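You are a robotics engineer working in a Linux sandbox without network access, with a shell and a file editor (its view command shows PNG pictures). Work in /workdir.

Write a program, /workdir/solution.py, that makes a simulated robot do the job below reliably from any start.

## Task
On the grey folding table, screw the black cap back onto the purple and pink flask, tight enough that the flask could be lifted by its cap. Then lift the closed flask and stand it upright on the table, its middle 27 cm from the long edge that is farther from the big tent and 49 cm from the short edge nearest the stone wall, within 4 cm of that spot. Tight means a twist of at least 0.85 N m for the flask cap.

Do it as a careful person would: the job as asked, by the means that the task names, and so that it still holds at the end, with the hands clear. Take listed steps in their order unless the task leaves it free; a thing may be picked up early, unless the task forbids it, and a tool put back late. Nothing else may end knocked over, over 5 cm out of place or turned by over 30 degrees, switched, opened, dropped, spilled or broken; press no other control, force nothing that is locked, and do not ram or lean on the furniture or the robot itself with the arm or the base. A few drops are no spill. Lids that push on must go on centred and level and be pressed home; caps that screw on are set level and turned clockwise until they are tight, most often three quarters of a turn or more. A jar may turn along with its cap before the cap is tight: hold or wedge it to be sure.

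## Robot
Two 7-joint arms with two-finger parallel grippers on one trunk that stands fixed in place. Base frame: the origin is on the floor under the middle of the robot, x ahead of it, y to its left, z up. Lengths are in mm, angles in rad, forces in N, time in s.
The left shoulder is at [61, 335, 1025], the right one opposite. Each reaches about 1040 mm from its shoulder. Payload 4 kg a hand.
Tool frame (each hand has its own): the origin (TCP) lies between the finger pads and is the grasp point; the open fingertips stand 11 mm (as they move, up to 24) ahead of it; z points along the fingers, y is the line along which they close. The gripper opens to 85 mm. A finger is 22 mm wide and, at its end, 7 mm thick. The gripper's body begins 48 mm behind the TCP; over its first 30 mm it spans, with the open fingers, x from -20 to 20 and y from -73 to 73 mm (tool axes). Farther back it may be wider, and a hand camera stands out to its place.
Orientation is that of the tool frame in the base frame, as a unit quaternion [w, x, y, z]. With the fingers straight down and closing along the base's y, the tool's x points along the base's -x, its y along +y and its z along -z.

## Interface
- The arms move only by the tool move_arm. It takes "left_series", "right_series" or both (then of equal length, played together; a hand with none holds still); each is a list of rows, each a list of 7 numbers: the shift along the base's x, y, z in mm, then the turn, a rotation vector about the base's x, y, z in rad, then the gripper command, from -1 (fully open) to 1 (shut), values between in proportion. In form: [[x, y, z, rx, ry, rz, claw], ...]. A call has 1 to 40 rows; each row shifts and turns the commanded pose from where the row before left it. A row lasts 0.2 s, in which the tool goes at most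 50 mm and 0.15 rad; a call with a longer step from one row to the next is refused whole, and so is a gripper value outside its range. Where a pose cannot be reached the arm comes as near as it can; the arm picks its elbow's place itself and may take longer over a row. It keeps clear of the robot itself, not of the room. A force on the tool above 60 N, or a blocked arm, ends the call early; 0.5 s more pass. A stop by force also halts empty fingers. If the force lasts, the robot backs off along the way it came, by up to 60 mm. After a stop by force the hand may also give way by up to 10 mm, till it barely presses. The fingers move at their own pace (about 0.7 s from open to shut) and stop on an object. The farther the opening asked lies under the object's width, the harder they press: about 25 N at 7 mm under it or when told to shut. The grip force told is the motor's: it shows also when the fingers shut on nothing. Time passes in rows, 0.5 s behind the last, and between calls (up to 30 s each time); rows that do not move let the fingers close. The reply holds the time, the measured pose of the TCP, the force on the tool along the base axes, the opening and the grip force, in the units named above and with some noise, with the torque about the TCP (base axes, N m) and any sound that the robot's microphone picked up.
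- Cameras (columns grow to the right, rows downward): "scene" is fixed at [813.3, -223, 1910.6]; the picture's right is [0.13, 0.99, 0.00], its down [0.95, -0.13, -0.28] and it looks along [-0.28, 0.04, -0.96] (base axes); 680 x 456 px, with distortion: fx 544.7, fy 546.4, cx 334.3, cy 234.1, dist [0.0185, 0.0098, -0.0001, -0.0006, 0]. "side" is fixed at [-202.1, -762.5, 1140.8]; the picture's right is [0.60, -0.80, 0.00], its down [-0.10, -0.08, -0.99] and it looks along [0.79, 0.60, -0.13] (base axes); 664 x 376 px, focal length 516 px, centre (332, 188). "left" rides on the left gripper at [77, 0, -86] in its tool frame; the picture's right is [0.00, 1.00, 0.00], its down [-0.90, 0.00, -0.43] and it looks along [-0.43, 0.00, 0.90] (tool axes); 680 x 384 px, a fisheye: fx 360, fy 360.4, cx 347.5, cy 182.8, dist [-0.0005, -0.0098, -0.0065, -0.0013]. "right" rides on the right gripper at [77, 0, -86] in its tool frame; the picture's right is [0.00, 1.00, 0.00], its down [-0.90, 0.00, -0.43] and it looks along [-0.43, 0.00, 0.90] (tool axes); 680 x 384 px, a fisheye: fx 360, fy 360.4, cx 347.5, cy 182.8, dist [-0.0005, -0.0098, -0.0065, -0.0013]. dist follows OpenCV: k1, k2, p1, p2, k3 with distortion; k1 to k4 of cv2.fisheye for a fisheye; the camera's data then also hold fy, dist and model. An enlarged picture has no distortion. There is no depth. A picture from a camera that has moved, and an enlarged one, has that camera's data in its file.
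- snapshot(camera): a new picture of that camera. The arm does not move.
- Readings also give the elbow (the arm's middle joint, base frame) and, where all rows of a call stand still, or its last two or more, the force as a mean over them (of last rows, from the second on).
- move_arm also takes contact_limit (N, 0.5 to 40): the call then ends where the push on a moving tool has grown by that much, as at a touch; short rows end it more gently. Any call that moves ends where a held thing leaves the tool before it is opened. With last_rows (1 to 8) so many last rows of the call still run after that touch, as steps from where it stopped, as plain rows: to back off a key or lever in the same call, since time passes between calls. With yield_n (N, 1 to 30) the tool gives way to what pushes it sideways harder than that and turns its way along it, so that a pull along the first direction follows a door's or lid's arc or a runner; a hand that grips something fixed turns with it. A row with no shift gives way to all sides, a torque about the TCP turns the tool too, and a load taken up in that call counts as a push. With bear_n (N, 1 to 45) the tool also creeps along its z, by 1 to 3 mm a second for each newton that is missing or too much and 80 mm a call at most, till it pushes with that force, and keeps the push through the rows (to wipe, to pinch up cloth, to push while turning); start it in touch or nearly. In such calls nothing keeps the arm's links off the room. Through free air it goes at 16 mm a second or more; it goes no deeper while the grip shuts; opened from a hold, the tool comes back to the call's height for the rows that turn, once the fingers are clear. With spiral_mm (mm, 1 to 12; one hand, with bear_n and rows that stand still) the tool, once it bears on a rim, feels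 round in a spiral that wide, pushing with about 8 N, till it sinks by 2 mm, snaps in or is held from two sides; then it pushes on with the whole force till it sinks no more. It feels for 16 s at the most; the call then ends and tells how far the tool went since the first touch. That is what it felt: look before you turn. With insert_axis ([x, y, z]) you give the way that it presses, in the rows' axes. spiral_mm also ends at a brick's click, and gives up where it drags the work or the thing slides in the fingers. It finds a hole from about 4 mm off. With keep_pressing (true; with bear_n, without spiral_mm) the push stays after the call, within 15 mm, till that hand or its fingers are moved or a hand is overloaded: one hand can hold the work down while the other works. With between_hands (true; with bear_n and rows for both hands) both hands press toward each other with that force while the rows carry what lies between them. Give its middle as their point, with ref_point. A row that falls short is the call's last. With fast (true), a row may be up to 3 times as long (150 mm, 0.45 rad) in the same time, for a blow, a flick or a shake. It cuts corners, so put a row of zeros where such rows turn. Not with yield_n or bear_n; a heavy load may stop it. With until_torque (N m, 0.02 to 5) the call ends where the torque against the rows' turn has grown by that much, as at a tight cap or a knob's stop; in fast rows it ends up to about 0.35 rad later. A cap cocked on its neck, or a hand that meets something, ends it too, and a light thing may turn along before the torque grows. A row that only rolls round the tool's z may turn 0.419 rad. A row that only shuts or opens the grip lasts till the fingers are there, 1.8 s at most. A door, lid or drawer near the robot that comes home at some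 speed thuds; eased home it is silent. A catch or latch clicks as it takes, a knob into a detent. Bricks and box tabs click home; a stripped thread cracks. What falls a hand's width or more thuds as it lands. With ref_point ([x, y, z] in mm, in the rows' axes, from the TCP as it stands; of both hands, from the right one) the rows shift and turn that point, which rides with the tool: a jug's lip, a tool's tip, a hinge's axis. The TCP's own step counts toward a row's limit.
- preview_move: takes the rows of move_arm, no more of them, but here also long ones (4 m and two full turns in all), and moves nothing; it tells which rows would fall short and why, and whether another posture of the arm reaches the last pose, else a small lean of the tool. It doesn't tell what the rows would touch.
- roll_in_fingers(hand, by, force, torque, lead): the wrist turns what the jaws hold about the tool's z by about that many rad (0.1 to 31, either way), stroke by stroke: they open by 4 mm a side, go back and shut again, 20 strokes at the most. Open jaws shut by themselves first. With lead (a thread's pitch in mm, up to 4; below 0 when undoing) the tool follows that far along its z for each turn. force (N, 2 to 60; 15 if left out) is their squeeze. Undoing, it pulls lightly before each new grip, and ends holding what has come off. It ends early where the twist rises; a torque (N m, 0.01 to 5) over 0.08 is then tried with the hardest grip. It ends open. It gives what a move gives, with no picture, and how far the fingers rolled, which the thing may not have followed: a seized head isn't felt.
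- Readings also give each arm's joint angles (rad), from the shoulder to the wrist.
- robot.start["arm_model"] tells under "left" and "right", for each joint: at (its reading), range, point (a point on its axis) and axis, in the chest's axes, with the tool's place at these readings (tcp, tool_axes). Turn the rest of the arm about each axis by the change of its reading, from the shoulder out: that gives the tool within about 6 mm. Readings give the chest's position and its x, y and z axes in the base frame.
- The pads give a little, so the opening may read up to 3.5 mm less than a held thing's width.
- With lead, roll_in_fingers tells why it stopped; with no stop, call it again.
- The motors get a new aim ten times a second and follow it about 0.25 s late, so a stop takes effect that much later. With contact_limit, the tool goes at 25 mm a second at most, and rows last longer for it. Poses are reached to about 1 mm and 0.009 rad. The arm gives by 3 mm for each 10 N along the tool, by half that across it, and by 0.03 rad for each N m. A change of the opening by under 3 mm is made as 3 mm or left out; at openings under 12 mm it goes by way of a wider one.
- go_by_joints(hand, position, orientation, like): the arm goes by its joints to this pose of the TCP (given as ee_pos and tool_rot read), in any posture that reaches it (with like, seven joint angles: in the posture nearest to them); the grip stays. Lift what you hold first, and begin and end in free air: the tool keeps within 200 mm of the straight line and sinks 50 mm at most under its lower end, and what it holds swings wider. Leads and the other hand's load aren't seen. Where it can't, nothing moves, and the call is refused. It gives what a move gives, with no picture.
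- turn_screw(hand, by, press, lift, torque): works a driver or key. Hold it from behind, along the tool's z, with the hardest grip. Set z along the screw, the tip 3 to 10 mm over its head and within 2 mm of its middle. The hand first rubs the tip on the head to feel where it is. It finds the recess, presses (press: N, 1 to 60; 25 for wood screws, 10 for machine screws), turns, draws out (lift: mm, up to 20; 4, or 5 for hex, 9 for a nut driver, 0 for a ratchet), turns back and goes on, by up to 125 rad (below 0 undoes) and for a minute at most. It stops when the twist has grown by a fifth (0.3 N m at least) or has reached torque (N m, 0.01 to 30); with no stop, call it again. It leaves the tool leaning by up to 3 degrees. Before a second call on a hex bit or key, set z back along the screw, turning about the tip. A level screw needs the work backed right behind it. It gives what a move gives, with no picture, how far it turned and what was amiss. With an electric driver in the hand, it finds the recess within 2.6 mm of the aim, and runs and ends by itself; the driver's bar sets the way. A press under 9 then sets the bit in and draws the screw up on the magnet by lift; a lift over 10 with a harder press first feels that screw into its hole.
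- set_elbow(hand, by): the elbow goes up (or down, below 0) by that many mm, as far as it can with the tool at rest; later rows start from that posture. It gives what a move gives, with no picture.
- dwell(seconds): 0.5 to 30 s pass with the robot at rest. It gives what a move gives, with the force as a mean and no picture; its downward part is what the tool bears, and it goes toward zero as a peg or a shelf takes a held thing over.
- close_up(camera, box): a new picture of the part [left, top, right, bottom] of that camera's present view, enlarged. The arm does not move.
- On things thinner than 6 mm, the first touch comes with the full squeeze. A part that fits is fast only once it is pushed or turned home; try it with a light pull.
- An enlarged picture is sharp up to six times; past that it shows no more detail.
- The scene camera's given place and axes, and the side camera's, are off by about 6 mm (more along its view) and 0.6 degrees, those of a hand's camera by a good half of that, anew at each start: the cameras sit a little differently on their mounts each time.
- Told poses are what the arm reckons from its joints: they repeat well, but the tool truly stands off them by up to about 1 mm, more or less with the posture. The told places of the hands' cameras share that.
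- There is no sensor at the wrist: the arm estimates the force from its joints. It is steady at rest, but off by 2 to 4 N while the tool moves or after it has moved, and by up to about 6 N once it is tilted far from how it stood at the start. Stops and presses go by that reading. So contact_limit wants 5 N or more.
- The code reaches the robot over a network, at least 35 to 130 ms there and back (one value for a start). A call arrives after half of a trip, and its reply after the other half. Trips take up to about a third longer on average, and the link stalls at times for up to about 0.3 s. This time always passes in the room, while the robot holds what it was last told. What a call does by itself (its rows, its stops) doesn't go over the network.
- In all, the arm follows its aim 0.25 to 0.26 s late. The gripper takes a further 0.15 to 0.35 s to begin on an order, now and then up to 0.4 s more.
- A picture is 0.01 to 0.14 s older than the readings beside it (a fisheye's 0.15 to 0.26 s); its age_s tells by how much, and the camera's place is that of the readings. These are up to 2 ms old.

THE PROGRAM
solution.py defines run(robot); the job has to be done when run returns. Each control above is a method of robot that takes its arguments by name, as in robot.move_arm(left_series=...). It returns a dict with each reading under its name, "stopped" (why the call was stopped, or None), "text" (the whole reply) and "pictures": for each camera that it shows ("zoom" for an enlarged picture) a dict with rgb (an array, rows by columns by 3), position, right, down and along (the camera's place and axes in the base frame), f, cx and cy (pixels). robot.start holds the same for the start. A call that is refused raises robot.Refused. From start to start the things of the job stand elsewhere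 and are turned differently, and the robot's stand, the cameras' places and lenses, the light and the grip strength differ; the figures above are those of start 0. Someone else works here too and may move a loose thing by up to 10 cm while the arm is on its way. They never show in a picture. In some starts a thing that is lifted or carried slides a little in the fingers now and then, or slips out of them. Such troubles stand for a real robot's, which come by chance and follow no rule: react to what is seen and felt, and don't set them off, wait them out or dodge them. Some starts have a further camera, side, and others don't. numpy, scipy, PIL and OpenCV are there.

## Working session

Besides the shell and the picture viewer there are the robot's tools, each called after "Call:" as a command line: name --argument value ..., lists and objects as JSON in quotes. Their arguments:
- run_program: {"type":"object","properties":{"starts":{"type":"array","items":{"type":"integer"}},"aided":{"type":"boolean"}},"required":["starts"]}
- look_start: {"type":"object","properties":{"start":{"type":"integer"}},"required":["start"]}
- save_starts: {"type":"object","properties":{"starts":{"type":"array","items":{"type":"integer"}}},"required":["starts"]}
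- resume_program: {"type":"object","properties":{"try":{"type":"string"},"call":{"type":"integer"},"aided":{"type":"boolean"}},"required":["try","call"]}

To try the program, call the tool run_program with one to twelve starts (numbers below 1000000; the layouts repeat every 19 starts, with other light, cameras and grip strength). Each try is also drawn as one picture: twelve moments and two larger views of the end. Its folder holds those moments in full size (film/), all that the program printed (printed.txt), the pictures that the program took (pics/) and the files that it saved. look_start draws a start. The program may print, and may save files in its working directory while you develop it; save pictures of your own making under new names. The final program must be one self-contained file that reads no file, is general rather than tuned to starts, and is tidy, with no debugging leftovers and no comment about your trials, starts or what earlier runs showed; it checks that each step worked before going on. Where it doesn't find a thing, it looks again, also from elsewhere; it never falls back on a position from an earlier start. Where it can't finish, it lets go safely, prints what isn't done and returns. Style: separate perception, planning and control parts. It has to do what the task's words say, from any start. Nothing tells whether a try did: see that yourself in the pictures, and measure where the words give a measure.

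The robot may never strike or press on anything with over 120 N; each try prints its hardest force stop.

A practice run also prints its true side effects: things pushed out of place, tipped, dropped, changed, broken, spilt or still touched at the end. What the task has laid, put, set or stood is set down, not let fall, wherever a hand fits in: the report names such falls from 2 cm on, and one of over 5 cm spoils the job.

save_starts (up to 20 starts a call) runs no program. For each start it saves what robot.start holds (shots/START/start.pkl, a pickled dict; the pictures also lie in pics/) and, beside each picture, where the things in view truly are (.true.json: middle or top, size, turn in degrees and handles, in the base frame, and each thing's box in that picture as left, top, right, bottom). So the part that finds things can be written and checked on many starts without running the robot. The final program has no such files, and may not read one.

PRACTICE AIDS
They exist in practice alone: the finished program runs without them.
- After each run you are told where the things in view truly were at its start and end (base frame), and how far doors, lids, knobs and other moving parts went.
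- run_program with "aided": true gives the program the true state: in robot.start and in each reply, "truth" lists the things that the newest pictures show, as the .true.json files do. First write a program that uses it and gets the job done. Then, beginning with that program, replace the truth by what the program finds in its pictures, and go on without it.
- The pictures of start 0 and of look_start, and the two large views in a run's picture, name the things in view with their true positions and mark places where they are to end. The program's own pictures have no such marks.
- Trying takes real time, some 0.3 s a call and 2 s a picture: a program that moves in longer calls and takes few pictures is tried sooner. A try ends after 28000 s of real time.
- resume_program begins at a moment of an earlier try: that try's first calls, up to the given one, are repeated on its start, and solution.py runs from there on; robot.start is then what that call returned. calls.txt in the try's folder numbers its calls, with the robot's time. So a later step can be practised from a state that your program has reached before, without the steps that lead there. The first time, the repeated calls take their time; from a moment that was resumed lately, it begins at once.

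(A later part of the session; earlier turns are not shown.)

```bash
cd /workdir/dev; cat src/50_job.py
```

```text
# ======================================================================================
# The job
# ======================================================================================

MOST_STEPS = 24
MOST_SETBACKS = 10
LIFT_HEIGHT = 58.0

# Twists in N m. The aim leaves a margin for the arms' rough estimate; a weak grip may
# slip before it, and then less is enough.
TWIST_AIM = 1.45 * TIGHT_TWIST
TWIST_ENOUGH = 1.2 * TIGHT_TWIST
TWIST_OF_RESISTANCE = 0.4
TWIST_PER_RAD = 4.5

# A cap that resists before this turn is cocked on its thread.
LEAST_TURN = 2.5


class Job:
    """Looks at the table, does the next step that it calls for, and so on to the end."""

    def __init__(self, robot):
        self.link = Link(robot)
        self.left, self.right = Arm(self.link, "left"), Arm(self.link, "right")
        self.scene = Scene()
        self.setbacks = 0
        self.turned = 0.0
        self.idle_moments = None
        self.cap_tight = False
        self.flask_set_down = False
        self.done = False

    def work(self):
        self.attempt(self.get_ready)
        for _ in range(MOST_STEPS):
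            self.attempt(self.advance)
            if not self.attempt(self.withdraw):
                self.attempt(self.withdraw)
            if self.done or self.setbacks >= MOST_SETBACKS:
                return

    def attempt(self, step):
        try:
            step()
        except Setback as setback:
            print(f"Setback: {setback}.")
            self.setbacks += 1
            return False
        return True

    def advance(self):
        scene = self.scene
        self.survey()
        spot = scene.table.point(FROM_LONG_EDGE, FROM_SHORT_EDGE)
        if not scene.cap_on_flask:
            self.turned, self.cap_tight, self.flask_set_down = 0.0, False, False
        if self.flask_set_down and gap(scene.flask, spot) < SPOT_TOLERANCE / 2:
            self.done = True
        elif self.cap_tight:
            self.flask_set_down = False
            self.carry_flask(self.take_flask([spot]), LIFT_HEIGHT)
            self.flask_set_down = True
        elif scene.cap_on_flask or cap_is_handy(scene.cap):
            self.close_flask()
        else:
            self.bring_cap_nearer()

    def get_ready(self):
        for arm in (self.right, self.left):
            arm.take_ready_posture(LOOKOUTS[0][arm.name])

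    def withdraw(self):
        """Sets down what the hands hold, lets go and takes the hands out of the way."""
        for arm in (self.left, self.right):
            if arm.holds(2 * FLASK_RADIUS):
                arm.lower(TABLE_HEIGHT + FLASK_BELOW_TCP)
            elif arm.holds(2 * CAP_RADIUS) and not self.scene.cap_on_flask:
                arm.lower(cap_grip(np.zeros(3), 0, arm.pose[4])[2])
            arm.open()
            if arm.position[2] < TRAVEL_HEIGHT + 20:
                arm.move(*way_out(arm.name, arm.pose))
                arm.take_ready_posture(ASIDE[arm.name])

    # ---- Looking about

    def overviews(self):
        """Both hands' views from where they are, then from one pair of lookouts after another.

        After repeated setbacks it begins with other lookouts.
        """
        pairs = [{}, *LOOKOUTS]
        first = self.setbacks // 2 % len(pairs)
        for poses in pairs[first:] + pairs[:first]:
            for arm in (self.right, self.left):
                arm.travel(poses.get(arm.name, arm.pose))
                arm.calibrate()
            yield [self.right.look(), self.left.look()]

    def survey(self):
        """Finds the table, the flask and the cap."""
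        scene, all_views, sighting = self.scene, [], None
        for views in self.overviews():
            all_views += views
            scene.table = scene.table or find_table(all_views)
            sighting = sight_flask(views) or sighting
            DEBUG['log']('survey', scene.table, DEBUG.get('table'), sighting, DEBUG.get('flask'), DEBUG.get('neck'))
            if scene.table and sighting:
                scene.flask, scene.cap_on_flask = sighting
                if scene.cap_on_flask or self.search_cap(views):
                    return
        missing = "cap" if scene.table and sighting else "standing flask" if scene.table else "table"
        raise Setback(f"the {missing} wasn't found")

    def search_cap(self, views):
        scene = self.scene
        for view in views[::-1]:
            for spot in dark_spots(without_flask(view, scene.flask), scene.table)[:3]:
                close_ups = [without_flask(arm.look(spot), scene.flask)
                             for arm in (self.left, self.right)]
                scene.cap = find_cap(close_ups, spot)
                DEBUG['log']('search', spot, DEBUG.get('spots'), scene.cap, DEBUG.get('support'))
                if scene.cap:
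                    return True
        return False

    def look_at_cap(self, arm):
        seen = find_cap([arm.look(self.scene.cap.middle)], self.scene.cap.middle)
        DEBUG['log']('cap', seen, DEBUG.get('support'))
        if seen is None:
            raise Setback("the cap isn't where it was")
        self.scene.cap = seen

    def look_at_flask(self):
        seen = find_flask(self.right.look())
        DEBUG['log']('flask', seen, DEBUG.get('flask'))
        if seen is None:
            raise Setback("the flask isn't seen standing where it was")
        self.scene.flask = seen

    def check_flask_stayed(self):
        for arm in (self.right, self.left):
            seen = find_flask(arm.look())
            if seen is not None:
                if gap(seen, self.scene.flask) > 20:
                    raise Setback("the flask has moved")
                return

    # ---- Fetching the cap

    def plan_cap(self, arm, standoff):
        return arm.first_workable(cap_transfers(self.scene, arm.name, arm.pose, standoff))

    def bring_cap_nearer(self):
        """Fetches the cap with either hand or, if the flask hinders that, moves the flask."""
        for arm, other in ((self.left, self.right), (self.right, self.left)):
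            if self.plan_cap(arm, CAP_STANDOFFS[0]):
                other.travel(ASIDE[other.name])
                self.fetch_cap(arm)
                return
        transfer = self.take_flask(parking_spots(self.scene))
        self.carry_flask(transfer, transfer.lift)

    def approach_cap(self, arm):
        """Closes in on the cap in two stages, planning anew after each look."""
        far, near = CAP_STANDOFFS
        standoff = far
        for _ in range(5):
            planned, transfer = self.scene.cap, self.plan_cap(arm, standoff)
            if transfer is None:
                raise Setback("there is no clear way to fetch the cap")
            *way, end = route(arm.name, arm.pose, backed(transfer.take, standoff))
            if way:
                arm.move(*way)
                self.check_flask_stayed()
            arm.move(end)
            self.look_at_cap(arm)
            if self.scene.cap.lies_like(planned):
                if standoff == near:
                    transfer.take[:2] += (self.scene.cap.middle - planned.middle)[:2]
                    return transfer
                standoff = near
        raise Setback("the cap isn't seen lying still")

    def fetch_cap(self, arm):
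        transfer = self.approach_cap(arm)
        arm.grip_cap(transfer.take)
        arm.move(*transfer.carry(), speed=140)
        arm.lower(transfer.put[2])
        arm.open()

    # ---- Carrying the flask

    def take_flask(self, spots):
        """Closes in on the flask and grips it so that it can be carried to one of the spots."""
        arm = self.right
        self.left.travel(ASIDE["left"])
        far, near = FLASK_STANDOFFS
        standoff = far
        for _ in range(5):
            planned = self.scene.flask
            transfer = arm.first_workable(flask_transfers(self.scene, spots, arm.pose, standoff))
            if transfer is None:
                raise Setback("there is no clear way to carry the flask")
            arm.travel(backed(transfer.take, standoff))
            self.look_at_flask()
            if gap(self.scene.flask, planned) > 20:
                standoff = far
            elif standoff == far:
                standoff = near
            else:
                transfer.take[:3] += self.scene.flask - planned
                arm.move(backed(transfer.take, near - 10), transfer.take, speed=90)
                arm.shut_on(2 * FLASK_RADIUS, "flask")
                return transfer
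        raise Setback("the flask isn't seen standing still")

    def carry_flask(self, transfer, lift):
        arm = self.right
        arm.move(raised(transfer.take, lift), speed=70)
        arm.move(raised(transfer.put, transfer.lift), speed=110)
        arm.lower(transfer.put[2])
        slide = arm.position[2] - transfer.put[2]
        arm.open()
        if slide > 12:
            raise Setback("the flask slid in the fingers before it was set down")

    def hold_flask_on_work_spot(self):
        arm = self.right
        transfer = self.take_flask([WORK_SPOT])
        if gap(self.scene.flask, WORK_SPOT) > 20:
            self.carry_flask(transfer, transfer.lift)
            self.look_at_flask()
            if gap(self.scene.flask, WORK_SPOT) > 20:
                raise Setback("the flask didn't arrive on the work spot")
            arm.move(flask_grip(self.scene.flask, arm.pose[3]), speed=60)
            arm.shut_on(2 * FLASK_RADIUS, "flask")

    # ---- Putting the cap on

    def close_flask(self):
        self.hold_flask_on_work_spot()
        middle, azimuth = self.look_at_seated_cap() if self.scene.cap_on_flask else self.seat_cap()
        self.grip_seated_cap(middle, azimuth)
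        self.screw_cap_down()

    def look_at_mouth(self):
        top = self.scene.flask + FLASK_HEIGHT * UP
        for height in (15, 45):
            self.left.travel(over_mouth(top, height))
            mouth = find_mouth(self.left.look(top, 55), self.scene.flask)
            DEBUG['log']('mouth', mouth, DEBUG.get('mouth'))
            if mouth is not None:
                return mouth
        raise Setback("the flask's open mouth isn't seen")

    def look_at_seated_cap(self):
        """The middle of a cap that is on the neck, and an azimuth that keeps off its loop."""
        top = self.scene.flask + FLASK_HEIGHT * UP
        self.left.travel(over_mouth(top, 58))
        cap = find_cap([self.left.look(top)], top, [UPRIGHT], top[2] - CAP_SINKS, least_support=0.3)
        DEBUG['log']('seated', cap, DEBUG.get('support'))
        if cap is None:
            raise Setback("the cap isn't seen on the flask")
        return cap.middle if gap(cap.middle, top) < 4 else top, lifting_grip(cap)[3]

    def held_cap_shift(self, base, axis):
        """How far the cap's base is from a place in the tool, along one of the tool's axes."""
        arm = self.left
        place = arm.position + arm.axes @ base
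        shift = held_rim_shift(arm.look(place, 50), place, arm.axes, arm.axes[:, axis])
        DEBUG['log']('held', axis, shift, DEBUG.get('rim'))
        return shift or 0.0

    def seat_cap(self):
        """Lifts the cap onto the neck and lets go of it there; gives its middle and azimuth."""
        arm = self.left
        mouth = self.look_at_mouth()
        for standoff in CAP_STANDOFFS:
            arm.travel(backed(lifting_grip(self.scene.cap), standoff))
            self.look_at_cap(arm)
            if not cap_is_handy(self.scene.cap):
                raise Setback("the cap doesn't stand ready")
        arm.grip_cap(cap_grip(self.scene.cap.middle, arm.pose[3], 0.0))
        grip = arm.pose
        base = np.array([0, 0, grip[2] - TABLE_HEIGHT])
        base[0] = self.held_cap_shift(base, 0)
        aim = mouth - base[0] * heading(SEATING_AZIMUTH)
        arm.move(*lifting_path(grip, aim)[1:], over_mouth(aim, 16), speed=220)
        for offset in ([0, 0, 0], [3, 0, 0], [-3, 0, 0], [0, 3, 0], [0, -3, 0]):
            if self.sink_cap(aim + offset, base):
                self.scene.cap_on_flask = True
                middle = arm.position + arm.axes @ base
                arm.open()
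                return middle, arm.pose[3]
            arm.move(over_mouth(aim, 16), speed=60)
        self.put_cap_back()
        raise Setback("the cap didn't go over the neck")

    def sink_cap(self, aim, base):
        """Lowers the held cap onto the neck; tells whether it went down to the thread."""
        arm = self.left
        if gap(arm.position, aim) > 0.6:
            arm.move(over_mouth(aim, 16), speed=60)
        arm.move(over_mouth(aim, -CAP_SINKS - 4), speed=20, touch=7)
        sunk_below = aim[2] - 0.6 * CAP_SINKS + base[2]
        if arm.position[2] > sunk_below:
            sunk_below += max(0.0, self.held_cap_shift(base, 2))
        if arm.position[2] > sunk_below:
            arm.stay(bear_n=8, spiral_mm=5)
        if not arm.holds(2 * CAP_RADIUS):
            raise Setback("the cap has slipped from the fingers")
        return arm.position[2] < sunk_below

    def put_cap_back(self):
        """Draws the held cap off the neck and stands it on the table."""
        arm = self.left
        clear = TABLE_HEIGHT + FLASK_HEIGHT + CAP_BELOW_TCP + 20
        if arm.move(raised(arm.pose, clear - arm.position[2]), speed=20, touch=10):
            raise Setback("the cap doesn't come off the neck")
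        self.scene.cap_on_flask = False
        put = cap_grip(CAP_SPOTS[0], 0.0, 0.0)
        arm.move(raised(put, clear - put[2]), raised(put, 20))
        arm.lower(put[2])

    # ---- Screwing it down

    def moments(self):
        """The moment against the cap's turn, as each hand feels it."""
        self.link.settle()
        return np.array([self.left.read("moment")[2], -self.right.read("moment")[2]])

    def grip_seated_cap(self, middle, azimuth):
        arm = self.left
        sunk = CAP_SINKS + THREAD_PITCH * min(self.turned / (2 * np.pi), 1.0)
        grip = over_mouth(np.r_[middle[:2], TABLE_HEIGHT + FLASK_HEIGHT], -sunk)
        grip[3] = azimuth
        if abs(azimuth - arm.pose[3]) > 0.2 or gap(arm.position, grip) > 8:
            high = raised(grip, 60)
            arm.move(raised(arm.pose, max(0.0, high[2] - arm.position[2])), high)
        arm.move(raised(grip, 8), speed=25, touch=10)
        arm.move(grip, speed=25, touch=10)
        arm.shut_on(2 * CAP_RADIUS, "cap")
        self.idle_moments = self.moments()

    def turn_cap(self, angle, **options):
        """Turns the held cap, after a new grip if the wrist is at its end; tells if it stopped."""
        arm = self.left
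        if arm.room_to_turn < 0.15:
            arm.open()
            self.grip_seated_cap(arm.position, arm.pose[3] + np.pi)
        start = arm.pose[3]
        stopped = arm.turn_clockwise(min(angle, arm.room_to_turn), **options)
        self.turned += start - arm.pose[3]
        return stopped

    def tighten(self, aim):
        """Turns the cap in small steps up to a twist; gives the twist that it took."""
        twists, end = [0.0], self.turned + 1.15
        while twists[-1] < aim and self.turned < end and len(twists) < 25:
            self.turn_cap(np.clip((aim + 0.05 - twists[-1]) / TWIST_PER_RAD, 0.03, 0.12))
            felt = self.moments() - self.idle_moments
            twists.append(max(felt.mean(), felt.max() - 0.3))
            DEBUG['log']('twist', felt, self.turned, self.left.position)
            if len(twists) > 4 and max(twists) < TWIST_OF_RESISTANCE / 2:
                break
        return twists[-1] if twists[-1] >= aim else np.mean(sorted(twists)[-2:])

    def screw_cap_down(self):
        twist = 0.0
        for _ in range(5):
            if twist < TWIST_OF_RESISTANCE and not self.turn_cap(
                    np.inf, bear_n=8, until_torque=TWIST_OF_RESISTANCE):
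                continue
            if self.turned > LEAST_TURN:
                twist = max(twist, self.tighten(TWIST_AIM))
            elif self.tighten(TWIST_OF_RESISTANCE) >= TWIST_OF_RESISTANCE:
                self.left.turn_clockwise(-self.turned - 0.3)
                break
            if twist > TWIST_ENOUGH:
                break
        DEBUG['log']('screwed', twist, self.turned, self.left.read('grasp_force'))
        self.cap_tight = twist >= TIGHT_TWIST
        if twist < TWIST_OF_RESISTANCE:
            self.put_cap_back()
            raise Setback("the cap didn't take the thread")
        if not self.cap_tight:
            raise Setback("the grip slips before the cap is tight")


def run(robot):
    job = Job(robot)
    job.work()
    if job.done:
        print("Done: the cap is tight and the flask stands on its spot.")
    elif job.cap_tight:
        print("Not done: the cap is tight, but the flask isn't seen standing on its spot.")
    else:
        print("Not done: the cap isn't screwed tight and the flask isn't on its spot.")
```

```bash
cd /workdir/dev; cat src/10_geom.py src/20_view.py src/21_fingers.py src/22_table.py src/23_flask.py
```

```text
# ======================================================================================
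# Geometry
# ======================================================================================

UP = np.array([0.0, 0.0, 1.0])


def wrap(angle):
    return (angle + np.pi) % (2 * np.pi) - np.pi


def heading(azimuth):
    return np.array([np.cos(azimuth), np.sin(azimuth), 0.0])


def bearing(vector):
    return np.arctan2(vector[1], vector[0])


def gap(a, b):
    """Level distance between two points."""
    return float(np.hypot(a[0] - b[0], a[1] - b[1]))


def turn(axis, angle):
    """Matrix of a turn about a unit axis."""
    x, y, z = axis
    cross = np.array([[0, -z, y], [z, 0, -x], [-y, x, 0]])
    return np.eye(3) + np.sin(angle) * cross + (1 - np.cos(angle)) * cross @ cross


def ring(radius, height, count=36):
    angles = np.linspace(0, 2 * np.pi, count, endpoint=False)
    return np.column_stack([radius * np.cos(angles), radius * np.sin(angles),
                            np.full(count, float(height))])


def tool_axes(azimuth, lean):
    """Jaws level, fingers leaning from straight down toward the azimuth, camera on top."""
    z = np.sin(lean) * heading(azimuth) - np.cos(lean) * UP
    x = np.cos(lean) * heading(azimuth) + np.sin(lean) * UP
    return np.column_stack([x, np.cross(z, x), z])


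def pose_at(point, azimuth, lean):
    """A hand pose is the array [x, y, z, azimuth, lean]."""
    return np.r_[point, azimuth, lean]


def raised(pose, height):
    return pose + [0, 0, height, 0, 0]


def backed(pose, distance):
    """The pose drawn back along the fingers."""
    return pose_at(pose[:3] - distance * tool_axes(*pose[3:])[:, 2], *pose[3:])


# ======================================================================================
# Perception
# ======================================================================================

class View:
    """One picture with its camera model."""

    def __init__(self, picture):
        self.rgb = picture["rgb"]
        self.position = np.array(picture["position"], float)
        self.axes = np.array([picture[k] for k in ("right", "down", "along")], float)
        self.focal = np.array([picture["f"], picture.get("fy", picture["f"])], float)
        self.centre = np.array([picture["cx"], picture["cy"]], float)
        self.fisheye = picture.get("model") == "fisheye"
        self.dist = np.array(picture.get("dist", np.zeros(5)), float)
        self.value = cv2.GaussianBlur(self.rgb.max(axis=2).astype(np.float32), (0, 0), 0.8)
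        self.size = np.array(self.value.shape[::-1])
        self.hidden = np.zeros(self.value.shape, bool)

    def project(self, points):
        x, y, z = np.moveaxis((points - self.position) @ self.axes.T, -1, 0)
        across = np.hypot(x, y) + 1e-9
        if self.fisheye:
            radius, terms = np.minimum(np.arctan2(across, z), 1.4), self.dist
        else:
            radius, terms = across / np.maximum(z, 0.3 * across), self.dist[[0, 1, 4]]
        radius = radius * np.polyval([*terms[::-1], 1.0], radius ** 2)
        return np.stack([x, y], -1) * (radius / across)[..., None] * self.focal + self.centre

    def on_level(self, pixel, height):
        """Where the ray through a pixel meets a level plane; None if it doesn't."""
        point = ((np.asarray(pixel, float) - self.centre) / self.focal).reshape(1, 1, 2)
        undistort = cv2.fisheye.undistortPoints if self.fisheye else cv2.undistortPoints
        ray = np.r_[undistort(point, np.eye(3), self.dist).ravel(), 1.0] @ self.axes
        reach = (height - self.position[2]) / (ray[2] or 1e-9)
        return self.position + reach * ray if reach > 0 else None

    def scale_at(self, point):
        """Pixels to the millimetre at a point."""
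        return self.focal[0] / np.linalg.norm(point - self.position)

    def sample(self, pixels, image=None):
        image = self.value if image is None else image
        return map_coordinates(image, [pixels[..., 1], pixels[..., 0]], order=1, mode="nearest")

    def pick(self, pixels, image):
        """Like sample, but from the nearest pixel."""
        index = np.clip(np.rint(pixels).astype(int), 0, self.size - 1)
        return image[index[..., 1], index[..., 0]]

    def shows(self, pixels, margin=3):
        inside = np.all((pixels >= margin) & (pixels < self.size - margin), axis=-1)
        return inside & ~self.pick(pixels, self.hidden)

    def edges(self, blur):
        """For each pixel a vector toward the brighter side, near unit length on sharp edges."""
        smooth = cv2.GaussianBlur(np.log(self.value + 10), (0, 0), blur)
        slope = np.stack(np.gradient(smooth)[::-1], -1) * (blur + 0.8)
        slope[self.hidden] = 0
        return slope / (np.linalg.norm(slope, axis=-1, keepdims=True) + 0.1)

    def hulls(self, parts):
        """Outlines in the picture of the convex parts of a thing."""
        return [cv2.convexHull(self.project(part).astype(np.float32))[:, 0] for part in parts]

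    def silhouette(self, parts):
        mask = np.zeros(self.value.shape, np.uint8)
        for hull in self.hulls(parts):
            cv2.fillConvexPoly(mask, np.round(hull).astype(np.int32), 1)
        return mask > 0

    def outline(self, parts, spacing):
        """Evenly spaced pixels on a thing's outline, and the outward normals there."""
        hulls = self.hulls(parts)
        pixels, normals = [], []
        for hull in hulls:
            sides = np.roll(hull, -1, axis=0) - hull
            lengths = np.linalg.norm(sides, axis=1) + 1e-9
            ends = np.cumsum(lengths)
            steps = np.arange(0, ends[-1] - 1e-3, spacing)
            side = np.searchsorted(ends, steps)
            along = sides[side] / lengths[side, None]
            pixels.append(hull[side] + along * (steps - (ends - lengths)[side])[:, None])
            normals.append(along[:, ::-1] * [1, -1])
        pixels, normals = np.vstack(pixels), np.vstack(normals)
        outer = outside_distance(hulls, pixels) > -0.05
        return pixels[outer], normals[outer]


def outside_distance(hulls, pixels):
    """Signed distances of pixels from the outline of some convex polygons, positive outside."""
    distance = np.full(len(pixels), np.inf)
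    for hull in hulls:
        sides = np.roll(hull, -1, axis=0) - hull
        normals = sides[:, ::-1] * [1, -1] / (np.linalg.norm(sides, axis=1)[:, None] + 1e-9)
        distance = np.minimum(distance, (pixels @ normals.T - np.sum(hull * normals, 1)).max(1))
    return distance


def blobs(mask, least_area):
    """The connected parts of a mask, largest first, as (mask, area, middle pixel)."""
    count, labels, stats, middles = cv2.connectedComponentsWithStats(mask.astype(np.uint8))
    areas = stats[:, cv2.CC_STAT_AREA]
    order = sorted(range(1, count), key=lambda k: -areas[k])
    return [(labels == k, areas[k], middles[k]) for k in order if areas[k] >= least_area]


def border_pixels(view, mask, most=240):
    """Points on the outer border of a mask, where the view shows it."""
    fine = cv2.resize(mask.astype(np.uint8) * 255, None, fx=2, fy=2) > 127
    contours, _ = cv2.findContours(fine.astype(np.uint8), cv2.RETR_EXTERNAL,
                                   cv2.CHAIN_APPROX_NONE)
    pixels = np.vstack(contours)[:, 0] / 2.0 - 0.25
    pixels = pixels[view.shows(pixels)]
    return pixels[::len(pixels) // most + 1]


def square_of_shifts(reach, count):
    offsets = np.linspace(-reach, reach, count)
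    return np.stack(np.meshgrid(offsets, offsets), -1).reshape(-1, 1, 2)


def fit(residuals, start, loss="cauchy", scale=1.5):
    """Robust least squares over parameters that are all about millimetres."""
    def slopes(x):
        base = residuals(x)
        return np.column_stack([(residuals(x + 0.1 * e) - base) / 0.1 for e in np.eye(len(x))])

    return least_squares(residuals, start, slopes, loss=loss, f_scale=scale, max_nfev=20,
                         xtol=1e-4, ftol=1e-3)


def edge_shift(view, outline, side, reach):
    """Shift that lays an outline on the edge of a dark thing, and the edge's contrast."""
    along = np.gradient(outline, axis=0)
    outward = side * along[:, ::-1] * [-1, 1] / np.linalg.norm(along, axis=1)[:, None]
    step = max(1.2, reach / 15) * outward
    shifts = square_of_shifts(reach, 41)
    outside, inside = view.sample(outline + shifts + step), view.sample(outline + shifts - step)
    contrast = np.tanh(2 * (outside - inside) / np.percentile(view.value, 60)).mean(axis=1)
    return shifts[np.argmax(contrast), 0], contrast.max()


# ---- The hand cameras' mounts ---------------------------------------------------------

def pad_outline(side, opening):
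    """Points along the outline of an open finger pad, as the hand's camera sees it."""
    corners = np.array([(11, 6.5, -8), (11, 6.5, 8), (9.5, 6.5, 10.2), (9.5, 0, 10.2), (7, 0, 11),
                        (-7, 0, 11), (-9.8, 0, 9.8), (-11, 0, 7), (-11, 0, -22)])
    corners = (corners + [0, opening / 2, 0]) * [1, side, 1]
    length = np.r_[0, np.cumsum(np.linalg.norm(np.diff(corners, axis=0), axis=1))]
    steps = np.arange(0, length[-1], 1.0)
    return np.column_stack([np.interp(steps, length, column) for column in corners.T])


def remounted(view, axes, mount):
    """A hand camera's view, with the shift (tool axes) and roll of its mount put in."""
    moved = copy(view)
    moved.position = view.position + axes @ mount[:3]
    moved.axes = view.axes @ turn(axes @ CAMERA_AIM, mount[3]).T
    return moved


def measure_mount(view, tcp, axes, opening):
    """How far a hand's camera sits from its told place; None if the pads don't stand out."""
    pads = np.array([tcp + pad_outline(side, opening) @ axes.T for side in (-1, 1)])

    def outlines(mount):
        return remounted(view, axes, mount).project(pads)

    mount = np.zeros(4)
    for reach in (45, 12, 4):
        seen = outlines(mount)
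        found = [edge_shift(view, line, side, reach) for line, side in zip(seen, (-1, 1))]
        aim = seen.mean(axis=1) + [shift for shift, _ in found]
        mount = least_squares(lambda m: np.ravel(outlines(m).mean(axis=1) - aim), mount,
                              x_scale=[1, 1, 1, 0.01]).x
    sound = min(contrast for _, contrast in found) > 0.25 and abs(mount[3]) < 0.03
    return mount if sound else None


def hand_view(picture, tcp, axes, opening, mount):
    """The view of a hand's camera, with its mount put right and its own fingers marked."""
    view = remounted(View(picture), axes, mount)
    inner = opening / 2
    sections = [(12, inner - 1, inner + 8, 12), (12, inner - 1, inner + 16, -20),
                (18, inner - 6, inner + 26, -40), (20, inner - 10, 75, -60)]
    finger = np.array([(sign * x, y, z) for x, *ys, z in sections for y in ys for sign in (-1, 1)])
    view.hidden = view.silhouette([tcp + (finger * [1, side, 1]) @ axes.T for side in (-1, 1)])
    return view


# ---- The table ------------------------------------------------------------------------

@dataclass
class Table:
    """The tent stands beyond the table as the robot sees it, the stone wall to its left."""
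    corner: np.ndarray
    yaw: float

    def point(self, from_near_edge, from_left_edge):
        return (self.corner + from_near_edge * heading(self.yaw)
                + from_left_edge * heading(self.yaw - np.pi / 2))

    def margin(self, points):
        """How far points lie inside the edges of the top."""
        inside = (points - self.corner) @ np.column_stack([heading(self.yaw),
                                                           heading(self.yaw - np.pi / 2)])
        return np.minimum(inside, TABLE_SIZE - inside).min(axis=-1)


def table_grid(step):
    """Points at the height of the table top, all over the space before the robot."""
    x, y = np.meshgrid(np.arange(200, 1600, step), np.arange(-1100, 1100, step), indexing="ij")
    return np.stack([x, y, np.full(x.shape, TABLE_HEIGHT)], -1)


def find_table(views):
    """Fits the top's rectangle to the steps in brightness round it; None if they are weak."""
    step = 4.0
    grid = table_grid(step)
    rises = np.zeros(grid.shape)
    for view in views:
        pixels = view.project(grid)
        grey = view.sample(pixels, np.log(cv2.medianBlur(view.rgb.min(axis=2), 5) + 15.0))
        slope = np.stack(np.gradient(cv2.GaussianBlur(grey, (0, 0), 1.0)), -1)
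        slope /= np.linalg.norm(slope, axis=-1, keepdims=True) + 0.1
        rises[..., :2] += slope * view.shows(pixels)[..., None]
    points, rises = grid.reshape(-1, 3), rises.reshape(-1, 3)

    def opposite_edges(azimuth, width):
        inward = heading(azimuth)
        offsets = points @ inward / step
        first = np.floor(offsets.min())
        profile = np.bincount(np.round(offsets - first).astype(int), rises @ inward) * step
        profile = np.convolve(profile, [0.25, 0.5, 0.25], "same")
        apart = round(width / step)
        score = profile[:-apart] - profile[apart:]
        best = np.argmax(score)
        return score[best], profile[best], (first + best) * step * inward

    yaw = max(np.arange(-0.4, 0.4, 0.01), key=lambda a: opposite_edges(a, TABLE_SIZE[0])[0])
    _, near_strength, near = opposite_edges(yaw, TABLE_SIZE[0])
    _, left_strength, left = opposite_edges(yaw - np.pi / 2, TABLE_SIZE[1])
    DEBUG['table'] = near_strength, left_strength
    if min(near_strength, left_strength) < 250:
        return None
    return Table(near + left + TABLE_HEIGHT * UP, yaw)


# ---- The flask ------------------------------------------------------------------------

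FLASK_PARTS = [np.vstack([ring(*low), ring(*high)])
               for low, high in zip(FLASK_PROFILE, FLASK_PROFILE[1:])]


def purple_mask(view):
    red, green, blue = np.moveaxis(cv2.GaussianBlur(view.rgb.astype(np.float32), (0, 0), 1), -1, 0)
    both = (red + blue) / 2
    mask = (both - green) / (both + 10) > 0.2
    return cv2.morphologyEx(mask.astype(np.uint8), cv2.MORPH_OPEN, np.ones((3, 3))) > 0


def find_flask(view):
    """The middle of the foot of the flask, if the view shows it standing on the table."""
    found = blobs(purple_mask(view), 300)
    guess = view.on_level(found[0][2], TABLE_HEIGHT + FLASK_HEIGHT / 2) if found else None
    if guess is None:
        return None
    mask = np.any([blob for blob, area, _ in found if area > 0.1 * found[0][1]], axis=0)
    pixels = border_pixels(view, mask)
    if len(pixels) < 60:
        return None

    def parts(place):
        return [part + np.r_[place, TABLE_HEIGHT] for part in FLASK_PARTS]

    def residuals(place):
        error = outside_distance(view.hulls(parts(place)), pixels)
        return np.where(error > 0, error, 0.5 * error)

    place = fit(residuals, fit(residuals, guess[:2], scale=8).x, scale=1).x
    foot = np.r_[place, TABLE_HEIGHT]
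    shape, mask = view.silhouette(parts(place)) & ~view.hidden, mask & ~view.hidden
    shared = np.sum(shape & mask)
    DEBUG['flask'] = np.array([shared / mask.sum(), shared / max(1, shape.sum()), np.mean(np.abs(residuals(place)) < 2)])
    sound = shared > 0.9 * mask.sum() and shared > 0.6 * shape.sum()
    return foot if sound else None


def without_flask(view, foot):
    """The view with the flask marked as hiding what lies behind it."""
    marked = copy(view)
    marked.hidden = view.hidden | view.silhouette([foot + part * [1.12, 1.12, 1.02]
                                                   for part in FLASK_PARTS])
    return marked


def wears_cap(view, foot):
    """Whether the neck of the flask is covered, in a view that shows it."""
    radius = FLASK_PROFILE[-1][0]
    neck = view.silhouette([foot + np.vstack([ring(radius, FLASK_HEIGHT - 10),
                                              ring(radius, FLASK_HEIGHT)])])
    DEBUG['neck'] = np.mean(purple_mask(view)[neck])
    return np.mean(purple_mask(view)[neck]) < 0.15


def sight_flask(views):
    """The flask's foot and whether it wears the cap; None if no view shows both."""
    for view in views:
        foot = find_flask(view)
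        if foot is not None and view.shows(view.project(foot + FLASK_HEIGHT * UP), 15):
            return foot, wears_cap(view, foot)
    return None


def find_mouth(view, foot):
    """The middle of the open mouth, seen from close above; None if it doesn't show."""
    middle = foot + FLASK_HEIGHT * UP
    purple = purple_mask(view)
    radii = np.arange(8, 32, 0.1)
    for _ in range(3):
        spokes = view.project(middle + ring(1, 0, 72)[:, None] * radii[:, None])
        on_rim = view.sample(spokes, purple.astype(np.float32)) > 0.5
        met = on_rim.any(axis=1) & ~on_rim[:, 0]
        if met.sum() < 36:
            return None
        edge = middle + (ring(1, 0, 72) * radii[on_rim.argmax(axis=1)][:, None])[met]
        circle = fit(lambda c: np.linalg.norm(edge[:, :2] - c[:2], axis=1) - c[2],
                     np.r_[middle[:2], MOUTH_RADIUS], scale=0.3)
        middle = np.r_[circle.x[:2], middle[2]]
    DEBUG['mouth'] = circle.x[2], np.sum(np.abs(circle.fun) < 0.7), met.sum()
    sound = abs(circle.x[2] - MOUTH_RADIUS) < 1.5 and np.sum(np.abs(circle.fun) < 0.7) > 36
    return middle if sound else None
```

```bash
cd /workdir/dev; cat src/24_cap.py src/30_plan.py; cat build.sh debug_tail.py ed.py summ.py
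```

```text
# ---- The cap --------------------------------------------------------------------------

def cap_parts():
    """Convex parts of the cap: z along its axis from the open side, x toward its loop."""
    knot = np.vstack([ring(2.6, -3.3, 8), ring(2.6, 3.3, 8)])[:, [0, 2, 1]]
    bars = [np.vstack([knot + [a[0], 0, a[1]], knot + [b[0], 0, b[1]]])
            for a, b in zip(CAP_LOOP, CAP_LOOP[1:])]
    return [np.vstack([ring(CAP_RADIUS, 0), ring(CAP_RADIUS, CAP_HEIGHT)]), *bars]


CAP_PARTS = [part - CAP_HEIGHT / 2 * UP for part in cap_parts()]

# The (tilt, roll) in which the cap can rest
UPRIGHT = (0.0, 0.0)
TOPPLED = [(1.57, 0.99), (1.57, -0.99), (2.11, 1.48), (2.11, -1.48), (2.52, np.pi)]


@dataclass
class Cap:
    """Upright, the yaw is where the loop points; toppled, it is where the top points."""
    middle: np.ndarray
    yaw: float
    tilt: float = 0.0
    roll: float = 0.0
    support: float = 0.0

    def parts(self):
        axes = turn(UP, self.yaw) @ turn((0, 1, 0), self.tilt) @ turn(UP, self.roll)
        return [self.middle + part @ axes.T for part in CAP_PARTS]

    def lies_like(self, other):
        return (self.tilt == other.tilt and gap(self.middle, other.middle) < 12
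                and abs(wrap(self.yaw - other.yaw)) < 0.25)


def resting_cap(place, yaw, rest=UPRIGHT, level=TABLE_HEIGHT):
    """The cap as it rests on a level surface."""
    lowest = np.vstack(Cap(np.zeros(3), 0.0, *rest).parts())[:, 2].min()
    return Cap(np.r_[place[:2], level - lowest], yaw, *rest)


def dark_spots(view, table):
    """Places on the table that are dark with bright all round them, best first."""
    step = 4.0
    grid = table_grid(step) + 15 * UP
    pixels = view.project(grid)
    disc = cv2.getStructuringElement(cv2.MORPH_ELLIPSE, (7, 7)).astype(np.float32)
    inner = cv2.filter2D(view.sample(pixels), -1, disc / disc.sum())
    grey = view.sample(pixels, cv2.blur(view.rgb.min(axis=2).astype(np.float32), (3, 3)))
    around = [np.roll(grey, np.round(shift[:2] / step).astype(int), (0, 1))
              for shift in ring(46, 0, 16)]
    score = (np.sort(around, axis=0)[5] + 10) / (inner + 10)
    score *= view.shows(pixels, 8) & (table.margin(grid) > 20)
    score = cv2.GaussianBlur(score, (0, 0), 1.0)
    peaks = np.argwhere((score == cv2.dilate(score, np.ones((15, 15)))) & (score > 1.3))
    DEBUG['spots'] = np.array(sorted([score[tuple(p)] for p in peaks], reverse=True))
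    return [grid[tuple(peak)] for peak in sorted(peaks, key=lambda p: -score[tuple(p)])]


def match_outline(view, edges, cap):
    """Best shift of a cap's outline onto the edges, and the length of outline that it gains."""
    scale = view.scale_at(cap.middle)
    pixels, normals = view.outline(cap.parts(), 3 * scale)
    shifts = square_of_shifts(24 * scale, 33)
    support = np.einsum("spk,pk->sp", view.pick(pixels + shifts, edges), normals)
    gain = np.sum(support - 0.3, axis=1)
    return shifts[np.argmax(gain), 0], gain.max()


def polish_cap(view, cap):
    """Lays a cap closely on the edges, and notes how well they support its outline."""
    scale = view.scale_at(cap.middle)
    edges = view.edges(0.6 * scale)

    def moved(x):
        return replace(cap, middle=cap.middle + [x[0], x[1], 0], yaw=cap.yaw + x[2] / 30)

    def support(x):
        pixels, normals = view.outline(moved(x).parts(), scale)
        slope = np.column_stack([view.sample(pixels, edges[..., k]) for k in (0, 1)])
        return np.where(view.shows(pixels), np.sum(slope * normals, axis=1), 0.3)

    simplex = np.vstack([np.zeros(3), 1.5 * np.eye(3)])
    best = minimize(lambda x: -np.sum(support(x) - 0.3), simplex[0], method="Nelder-Mead",
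                    options={"initial_simplex": simplex, "xatol": 0.1, "fatol": 1.0}).x
    return replace(moved(best), support=float(np.mean(support(best))))


def match_rest(view, edges, point, rest, level):
    """The cap in one resting pose, roughly laid on the edges near a point, with its gain."""
    caps = [resting_cap(point, yaw, rest, level) for yaw in np.arange(-np.pi, np.pi, np.pi / 18)]
    cap, shift, gain = max(((cap, *match_outline(view, edges, cap)) for cap in caps),
                           key=lambda match: match[2])
    middle = view.on_level(view.project(cap.middle) + shift, cap.middle[2])
    return (cap, -np.inf) if middle is None else (replace(cap, middle=middle), gain)


def fit_rests(view, point, rests, level):
    """The cap in each of some resting poses; the promising ones are polished."""
    edges = view.edges(1.3 * view.scale_at(point))
    matches = [match_rest(view, edges, point, rest, level) for rest in rests]
    best_gain = max(gain for _, gain in matches)
    return [polish_cap(view, cap) if gain > 0.6 * best_gain else cap for cap, gain in matches]


def find_cap(views, point, rests=(UPRIGHT, *TOPPLED), level=TABLE_HEIGHT, least_support=0.55):
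    """The cap near a point, in the resting pose that fits all views best; None if none fits."""
    fits = [fit_rests(view, point, rests, level)
            for view in views if view.shows(view.project(point))]
    alike = max(zip(*fits), default=(),
                key=lambda caps: sum(max(cap.support, 0.45) for cap in caps))
    DEBUG['support'] = np.array([[cap.support for cap in caps] for caps in fits]).round(2).tolist()
    return max((cap for cap in alike if cap.support > least_support), default=None,
               key=lambda cap: cap.support)


def held_rim_shift(view, base, axes, direction):
    """How far along a direction the held cap is from the place that its base should have.

    Goes by the arc of its lower rim that faces the camera; None if that doesn't stand out.
    """
    angles = np.linspace(-0.6, 0.6, 41)[:, None]
    outward = np.cos(angles) * axes[:, 0] + np.sin(angles) * axes[:, 1]
    shifts = np.arange(-14, 14, 0.1)
    arcs = base + CAP_RADIUS * outward + shifts[:, None, None] * direction
    outside = view.sample(view.project(arcs + 0.7 * outward))
    inside = view.sample(view.project(arcs - 0.7 * outward))
    contrast = np.mean((outside - inside) / (outside + inside + 20), axis=1)
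    DEBUG['rim'] = contrast.max()
    return shifts[np.argmax(contrast)] if contrast.max() > 0.1 else None


# ======================================================================================
# Planning
# ======================================================================================

SHOULDER = {"left": np.array([61.0, 335.0, 1025.0]), "right": np.array([61.0, -335.0, 1025.0])}
WRIST_BEHIND_TCP = 309.0
WRIST_NEAREST, WRIST_FARTHEST = 300.0, 715.0
LEAN_RANGE = (-0.5, 1.3)
SELF_RIGHTING_TILT = 0.8
SIDE_LEAN = np.pi / 2 - 0.1

# Balls (x, y, z, radius, in tool axes) that enclose the open hand, its camera and the wrist
HAND_BALLS = np.array([(0, side * y, z, radius) for side in (-1, 1)
                       for y, z, radius in [(46, 4, 15), (50, -22, 20), (52, -58, 27)]]
                      + [(0, 0, -80, 38), (0, 0, -120, 42), (77, 0, -95, 35), (50, 0, -125, 35)]
                      + [(0, 0, -z, 52) for z in range(170, 380, 45)], float)

TRAVEL_HEIGHT = TABLE_HEIGHT + 320
CAP_BELOW_TCP = 23.5
FLASK_BELOW_TCP = 98.0
FLASK_AZIMUTH = 0.9
SEATING_AZIMUTH = 2.2
CAP_STANDOFFS = (130, 65)
FLASK_STANDOFFS = (160, 75)

# Places picked for the arms' reach: where the cap is put on, where the cap waits for
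# that, and where the flask may wait while the cap is fetched
WORK_SPOT = np.array([650.0, 100.0, TABLE_HEIGHT])
CAP_SPOTS = [np.array([x, y, TABLE_HEIGHT]) for x, y in [(680, 300), (660, 380), (690, 250)]]
FLASK_SPOTS = [np.array([x, y, TABLE_HEIGHT])
               for x, y in [(680, -280), (820, -280), (620, -150), (900, -100), (850, 100)]]

# Pairs of hand poses from which the cameras overlook the table, and where a hand waits
LOOKOUTS = [{"left": np.array(left), "right": np.array(right)} for left, right in [
    ((600, 120, 1100, 0.0, 0.85), (560, -380, 1120, 0.5, 1.0)),
    ((590, 320, 1080, 0.0, 0.7), (600, -240, 1100, 0.2, 0.7)),
    ((720, 250, 1100, 0.0, 1.1), (600, -420, 1100, 0.0, 0.8)),
    ((640, 0, 1120, -0.5, 1.0), (700, -380, 1100, 0.9, 1.1)),
    ((560, 400, 1100, 0.3, 0.6), (560, -200, 1120, 0.7, 1.0))]]
ASIDE = {"left": np.array([570, 370, 1090, 0.1, 0.65]), "right": LOOKOUTS[0]["right"]}
READY_POSTURE = {"left": [0.9, 0.2, 0.4, 1.8, 0.7, 0.5, -1.1],
                 "right": [-0.8, 0.1, -0.3, 2.0, 1.9, -0.9, -1.3]}


@dataclass
class Scene:
    """What is known of the things: the flask by its foot, the cap while it is on the table."""
    table: Table = None
    flask: np.ndarray = None
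    cap: Cap = None
    cap_on_flask: bool = False


@dataclass
class Transfer:
    """A hand takes a thing at one pose, lifts it and puts it down at another."""
    take: np.ndarray
    put: np.ndarray
    lift: float

    def carry(self):
        return [raised(self.take, self.lift), raised(self.put, self.lift)]


def wrist_offset(hand, pose):
    return backed(pose, WRIST_BEHIND_TCP)[:3] - SHOULDER[hand]


def in_reach(hand, poses):
    return all(WRIST_NEAREST - 1 < np.linalg.norm(wrist_offset(hand, pose)) < WRIST_FARTHEST
               for pose in poses)


def overhead(hand, pose):
    """The pose at travel height, moved toward or from the shoulder as far as reach asks."""
    high = raised(pose, TRAVEL_HEIGHT - pose[2])
    offset = wrist_offset(hand, high)
    out = np.hypot(*offset[:2])
    allowed = np.clip(out, WRIST_NEAREST, np.sqrt((WRIST_FARTHEST - 15) ** 2 - offset[2] ** 2))
    return high + np.r_[(allowed / out - 1) * offset[:2], 0, 0, 0]


def route(hand, start, goal):
    """Poses that lead to a goal: directly if it is near, else over the top of all things."""
    if gap(start, goal) < 120 and abs(start[3] - goal[3]) < 0.7:
        return [goal]
    return [overhead(hand, pose) for pose in (start, goal) if pose[2] < TRAVEL_HEIGHT] + [goal]


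def way_out(hand, pose):
    """Poses that take an open hand off what it held and out of the way."""
    if pose[4] > LEAN_RANGE[1] + 0.05:
        frees = [backed(pose, distance) for distance in (110, 80)]
        free = next((free for free in frees if in_reach(hand, [free])), pose)
    else:
        free = raised(pose, np.clip(TRAVEL_HEIGHT - pose[2], 0, 60))
    return [free, *route(hand, free, ASIDE[hand])]


def along_path(poses, count=8):
    return np.vstack([np.linspace(a, b, count) for a, b in zip(poses, poses[1:])])


def hand_clearance(poses, foot, radius, height):
    """Least distance between the hand on a path and an upright cylinder."""
    middles = np.array([pose[:3] + HAND_BALLS[:, :3] @ tool_axes(*pose[3:]).T
                        for pose in along_path(poses)]) - foot
    beside = np.maximum(np.linalg.norm(middles[..., :2], axis=-1) - radius, 0)
    above = np.maximum(middles[..., 2] - height, 0)
    return np.min(np.hypot(beside, above) - HAND_BALLS[:, 3])


def clears_flask(poses, foot):
    return hand_clearance(poses, foot, FLASK_RADIUS, FLASK_HEIGHT) > 15


def passes_by(start, end, obstacle, distance):
    """Whether a straight way keeps its distance from a point, or at least comes no nearer."""
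    nearest = min(gap(point, obstacle) for point in np.linspace(start[:3], end[:3], 30))
    return nearest > min(distance, gap(start, obstacle) - 1)


def cap_grip(middle, azimuth, lean):
    """The pose that has the cap between the fingertips, with these just clear of the table."""
    lowest = TABLE_HEIGHT + 2.5 + 10 * np.cos(lean) + 11 * abs(np.sin(lean))
    return backed(pose_at([*middle[:2], max(middle[2], lowest)], azimuth, lean), 11)


def upright_cap_ways(cap, toward):
    """(cost, azimuth, lean, lean at the end) of the grips that keep off the loop."""
    for azimuth, lean in product(toward + np.arange(-1.2, 1.3, 0.1), (0.5, 0.25, 0.75, 1.0)):
        off_loop = abs(wrap(2 * (azimuth - cap.yaw))) / 2
        loop_is_ahead = np.cos(azimuth - cap.yaw) > 0
        if off_loop < (0.9 if loop_is_ahead or lean < 0.3 else 0.55):
            yield 0.5 * (azimuth - toward) ** 2 + off_loop ** 2 + abs(lean - 0.5), azimuth, lean, lean


def toppled_cap_ways(cap, toward):
    """The same for a toppled cap: a change of lean rights it, or else it is only moved."""
    for sign, lean in product((1, -1), np.linspace(*LEAN_RANGE, 10)):
        azimuth = toward + wrap(cap.yaw + (sign < 0) * np.pi - toward)
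        end_lean = np.clip(lean + sign * cap.tilt, *LEAN_RANGE)
        tilt_left = cap.tilt - abs(end_lean - lean)
        if tilt_left < SELF_RIGHTING_TILT:
            yield max(tilt_left, 0.3) + 0.1 * abs(lean), azimuth, lean, end_lean
        for skew in (0, -0.3, 0.3, -0.6, 0.6):
            yield 2 + abs(lean - 0.3) + 3 * abs(skew), azimuth + skew, lean, lean


def cap_transfers(scene, hand, start, standoff, must_stand=False):
    """Ways of bringing the cap to a waiting spot, best first, each with its whole path.

    The cap ends upright or, failing that, lying so that the left hand can right it.
    """
    cap = scene.cap
    toward = bearing(cap.middle - SHOULDER[hand])
    ways = (toppled_cap_ways if cap.tilt else upright_cap_ways)(cap, toward)
    for _, azimuth, lean, end_lean in sorted(ways):
        stays_toppled = cap.tilt and lean == end_lean
        take = cap_grip(cap.middle, azimuth, lean)
        entry = [start, *route(hand, start, backed(take, standoff)), take]
        if (stays_toppled and must_stand) or not (in_reach(hand, entry[1:])
                                                  and clears_flask(entry, scene.flask)):
            continue
        for spot, swing in product(CAP_SPOTS, (0, -1.3, 1.3)):
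            put = cap_grip(spot, bearing(spot - SHOULDER[hand]) + swing, end_lean)
            transfer = Transfer(take, put, 55 if cap.tilt else 20)
            rest = [take, *transfer.carry(), put, overhead(hand, put)]
            moved = replace(cap, middle=np.r_[spot[:2], cap.middle[2]],
                            yaw=cap.yaw + put[3] - azimuth)
            if (scene.table.margin(spot) > 80 and in_reach(hand, rest)
                    and clears_flask(rest, scene.flask) and passes_by(take, put, scene.flask, 100)
                    and (not stays_toppled or can_be_stood(replace(scene, cap=moved)))):
                yield transfer, entry[1:] + rest[1:]
                break


def can_be_stood(scene):
    return any(cap_transfers(scene, "left", ASIDE["left"], CAP_STANDOFFS[0], True))


def lifting_grip(cap):
    """The grip from straight above, with the loop between the fingers."""
    azimuth = (cap.yaw - SEATING_AZIMUTH) % np.pi + SEATING_AZIMUTH - np.pi
    return cap_grip(cap.middle, azimuth, 0.0)


def over_mouth(mouth, height):
    """The pose that holds the cap's open side at a height over the flask's mouth."""
    return pose_at(mouth + (CAP_BELOW_TCP + height) * UP, SEATING_AZIMUTH, 0.0)


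def lifting_path(grip, mouth):
    turned = raised(grip, FLASK_HEIGHT + 30) + [0, 0, 0, (SEATING_AZIMUTH - grip[3]) * 0.6, 0]
    return [grip, turned, over_mouth(mouth, 30)]


def cap_is_handy(cap):
    """Whether the left hand can lift the cap from straight above onto the work spot."""
    path = lifting_path(lifting_grip(cap), WORK_SPOT + FLASK_HEIGHT * UP)
    return (not cap.tilt and cap.middle[1] > WORK_SPOT[1] + 110 and in_reach("left", path)
            and clears_flask(path[:2], WORK_SPOT))


def flask_grip(foot, azimuth):
    return pose_at(foot + FLASK_BELOW_TCP * UP, azimuth, SIDE_LEAN)


def clears_cap(transfer, path, cap):
    foot = np.r_[cap.middle[:2], TABLE_HEIGHT]
    return (passes_by(transfer.take, transfer.put, foot, 100)
            and hand_clearance(path, foot, 45, 56) > 3)


def flask_transfers(scene, spots, start, standoff):
    """Ways of carrying the flask to one of some spots, best first, each with its whole path."""
    azimuths = sorted(np.arange(-0.3, 1.9, 0.15), key=lambda a: abs(a - FLASK_AZIMUTH))
    for spot, azimuth in product(spots, azimuths):
        take = flask_grip(scene.flask, azimuth)
        entry = [start, *route("right", start, backed(take, standoff))]
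        if not (in_reach("right", [*entry[1:], take]) and clears_flask(entry, scene.flask)):
            continue
        for end_azimuth in azimuths:
            transfer = Transfer(take, flask_grip(spot, end_azimuth), 25)
            path = [*entry, take, *transfer.carry(), transfer.put,
                    backed(transfer.put, FLASK_STANDOFFS[0])]
            if (scene.table.margin(spot) > 80 and in_reach("right", path[1:])
                    and (scene.cap_on_flask or clears_cap(transfer, path, scene.cap))):
                yield transfer, path[1:]
                break


def parking_spots(scene):
    """Spots for the flask from which it doesn't hinder fetching the cap."""
    return [spot for spot in FLASK_SPOTS if gap(spot, scene.flask) > 50
            and any(any(cap_transfers(replace(scene, flask=spot), hand, ASIDE[hand],
                                      CAP_STANDOFFS[0])) for hand in SHOULDER)]


#!/bin/bash
cd /workdir/dev
if [ "$1" = final ]; then cat src/*.py | grep -v DEBUG > ../solution.py; else cat src/*.py debug_tail.py $2 > ../solution.py; fi
python -m py_compile ../solution.py && wc -l ../solution.py; rm -rf ../__pycache__


# ---- development logging
import json as _json, traceback as _tb
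np.set_printoptions(precision=2, suppress=True, linewidth=200, legacy='1.25')
_LOG = open('log.txt', 'w')
def _log(*a): print(*a, file=_LOG, flush=True)
DEBUG = {'log': lambda *a: _log('   >', *a)}
class _Spy:
    def __init__(s, robot):
        s.r = robot; s.start = robot.start; s.Refused = robot.Refused; s.n = 0; s.st = dict(robot.start)
    def __getattr__(s, name):
        def call(**kw):
            r = getattr(s.r, name)(**kw); s.n += 1; s.st.update(r)
            hand = kw.get('hand') or kw.get('camera') or ('left' if 'left_series' in kw else 'right' if 'right_series' in kw else None)
            extra = [l[:150] for l in r['text'].split('\n') if not l.startswith(('clock', 'left_', 'right_', 'chest')) and 'joints allow' not in l]
            tr = [(t['centre'], t['yaw'], t['tilt']) for t in r.get('truth', []) if 'flask' in t['name']]
            opts = {k: v for k, v in kw.items() if k in ('contact_limit', 'bear_n', 'spiral_mm', 'until_torque')}
            if name == 'preview_move': _log(f'#{s.n} preview', hand, *extra)
            elif hand:
                g = lambda k: s.st[hand + '_' + k]
                R = Rotation.from_quat(np.roll(g('tool_rot'), -1)).as_matrix()
                if name in ('snapshot', 'close_up'):
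                    p = list(r['pictures'].values())[0]; f = f'v{s.n:03d}_{hand}'
                    cv2.imwrite(f + '.png', p['rgb'][:, :, ::-1])
                    meta = {k: (v.tolist() if hasattr(v, 'tolist') else v) for k, v in p.items() if k != 'rgb'}
                    meta.update(tcp=g('ee_pos'), rot=R.tolist(), opening=g('opening'), hand=hand, truth=r.get('truth', []))
                    _json.dump(meta, open(f + '.json', 'w')); _log(f'#{s.n} {name}', hand, kw.get('box', ''), tr)
                else:
                    _log(f"#{s.n} t={s.st['clock']} {name} {hand[0]}", np.r_[g('ee_pos'), np.arctan2(R[0, 1], -R[1, 1]), np.arctan2(R[2, 0], -R[2, 2])], 'F', g('force'), 'Mz', g('moment')[2], 'op', g('opening'), 'q7', g('joint angles')[6], opts or '', tr or '', *extra)
            elif extra: _log(f'#{s.n} {name}', *extra) if any('heard' in e for e in extra) else None
            return r
        return call
_run = run
_print = print
def print(*a, **k):
    if not k: _log('PRINT', *a)
    _print(*a, **k)
def run(robot):
    spy = _Spy(robot)
    try: _run(spy)
    except Exception: print(_tb.format_exc()[-700:])
    print('clock', spy.st['clock'])
def sub(p,a,b):
    p='/workdir/dev/src/'+p
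    s=open(p).read(); assert s.count(a)==1,(p,a,s.count(a)); open(p,'w').write(s.replace(a,b))
def between(p,a,b,new):
    p='/workdir/dev/src/'+p
    s=open(p).read(); i=s.index(a); j=s.index(b,i) if b else len(s); open(p,'w').write(s[:i]+new+s[j:])
import re,sys,glob,json,ast,numpy as np
for run in sorted(glob.glob(f'/workdir/runs/{sys.argv[1]}_start*')):
    try: L=open(run+'/log.txt').read().split('\n')
    except OSError: print(run); print(open(run+'/printed.txt').read()); continue
    out=[];d=[];n=''
    for i,l in enumerate(L):
        if l.startswith('#'): n=l.split()[0]
        if l.startswith('PRINT') and 'Done' not in l: out.append(n+' '+l[6:110].replace('Setback: ','').replace('the commanded pose','')) 
        if '> screwed' in l: out.append('screwed '+' '.join(f'{float(x):.2f}' for x in l.split()[2:]))
        if '> twist' in l:
            m=re.search(r'\[\(\[.*\)\]',L[i-1]); t=ast.literal_eval(m.group(0)) if m else []
            if len(t)>1: d.append((t[1][1]-t[0][1]))
        if 'spiral_mm' in l: out.append(n+' spiral')
    print(run.split('/')[-1],' | '.join(out),'| n',len(d),'dd',(d[0]-d[-1]+180)%360-180 if d else '')
```

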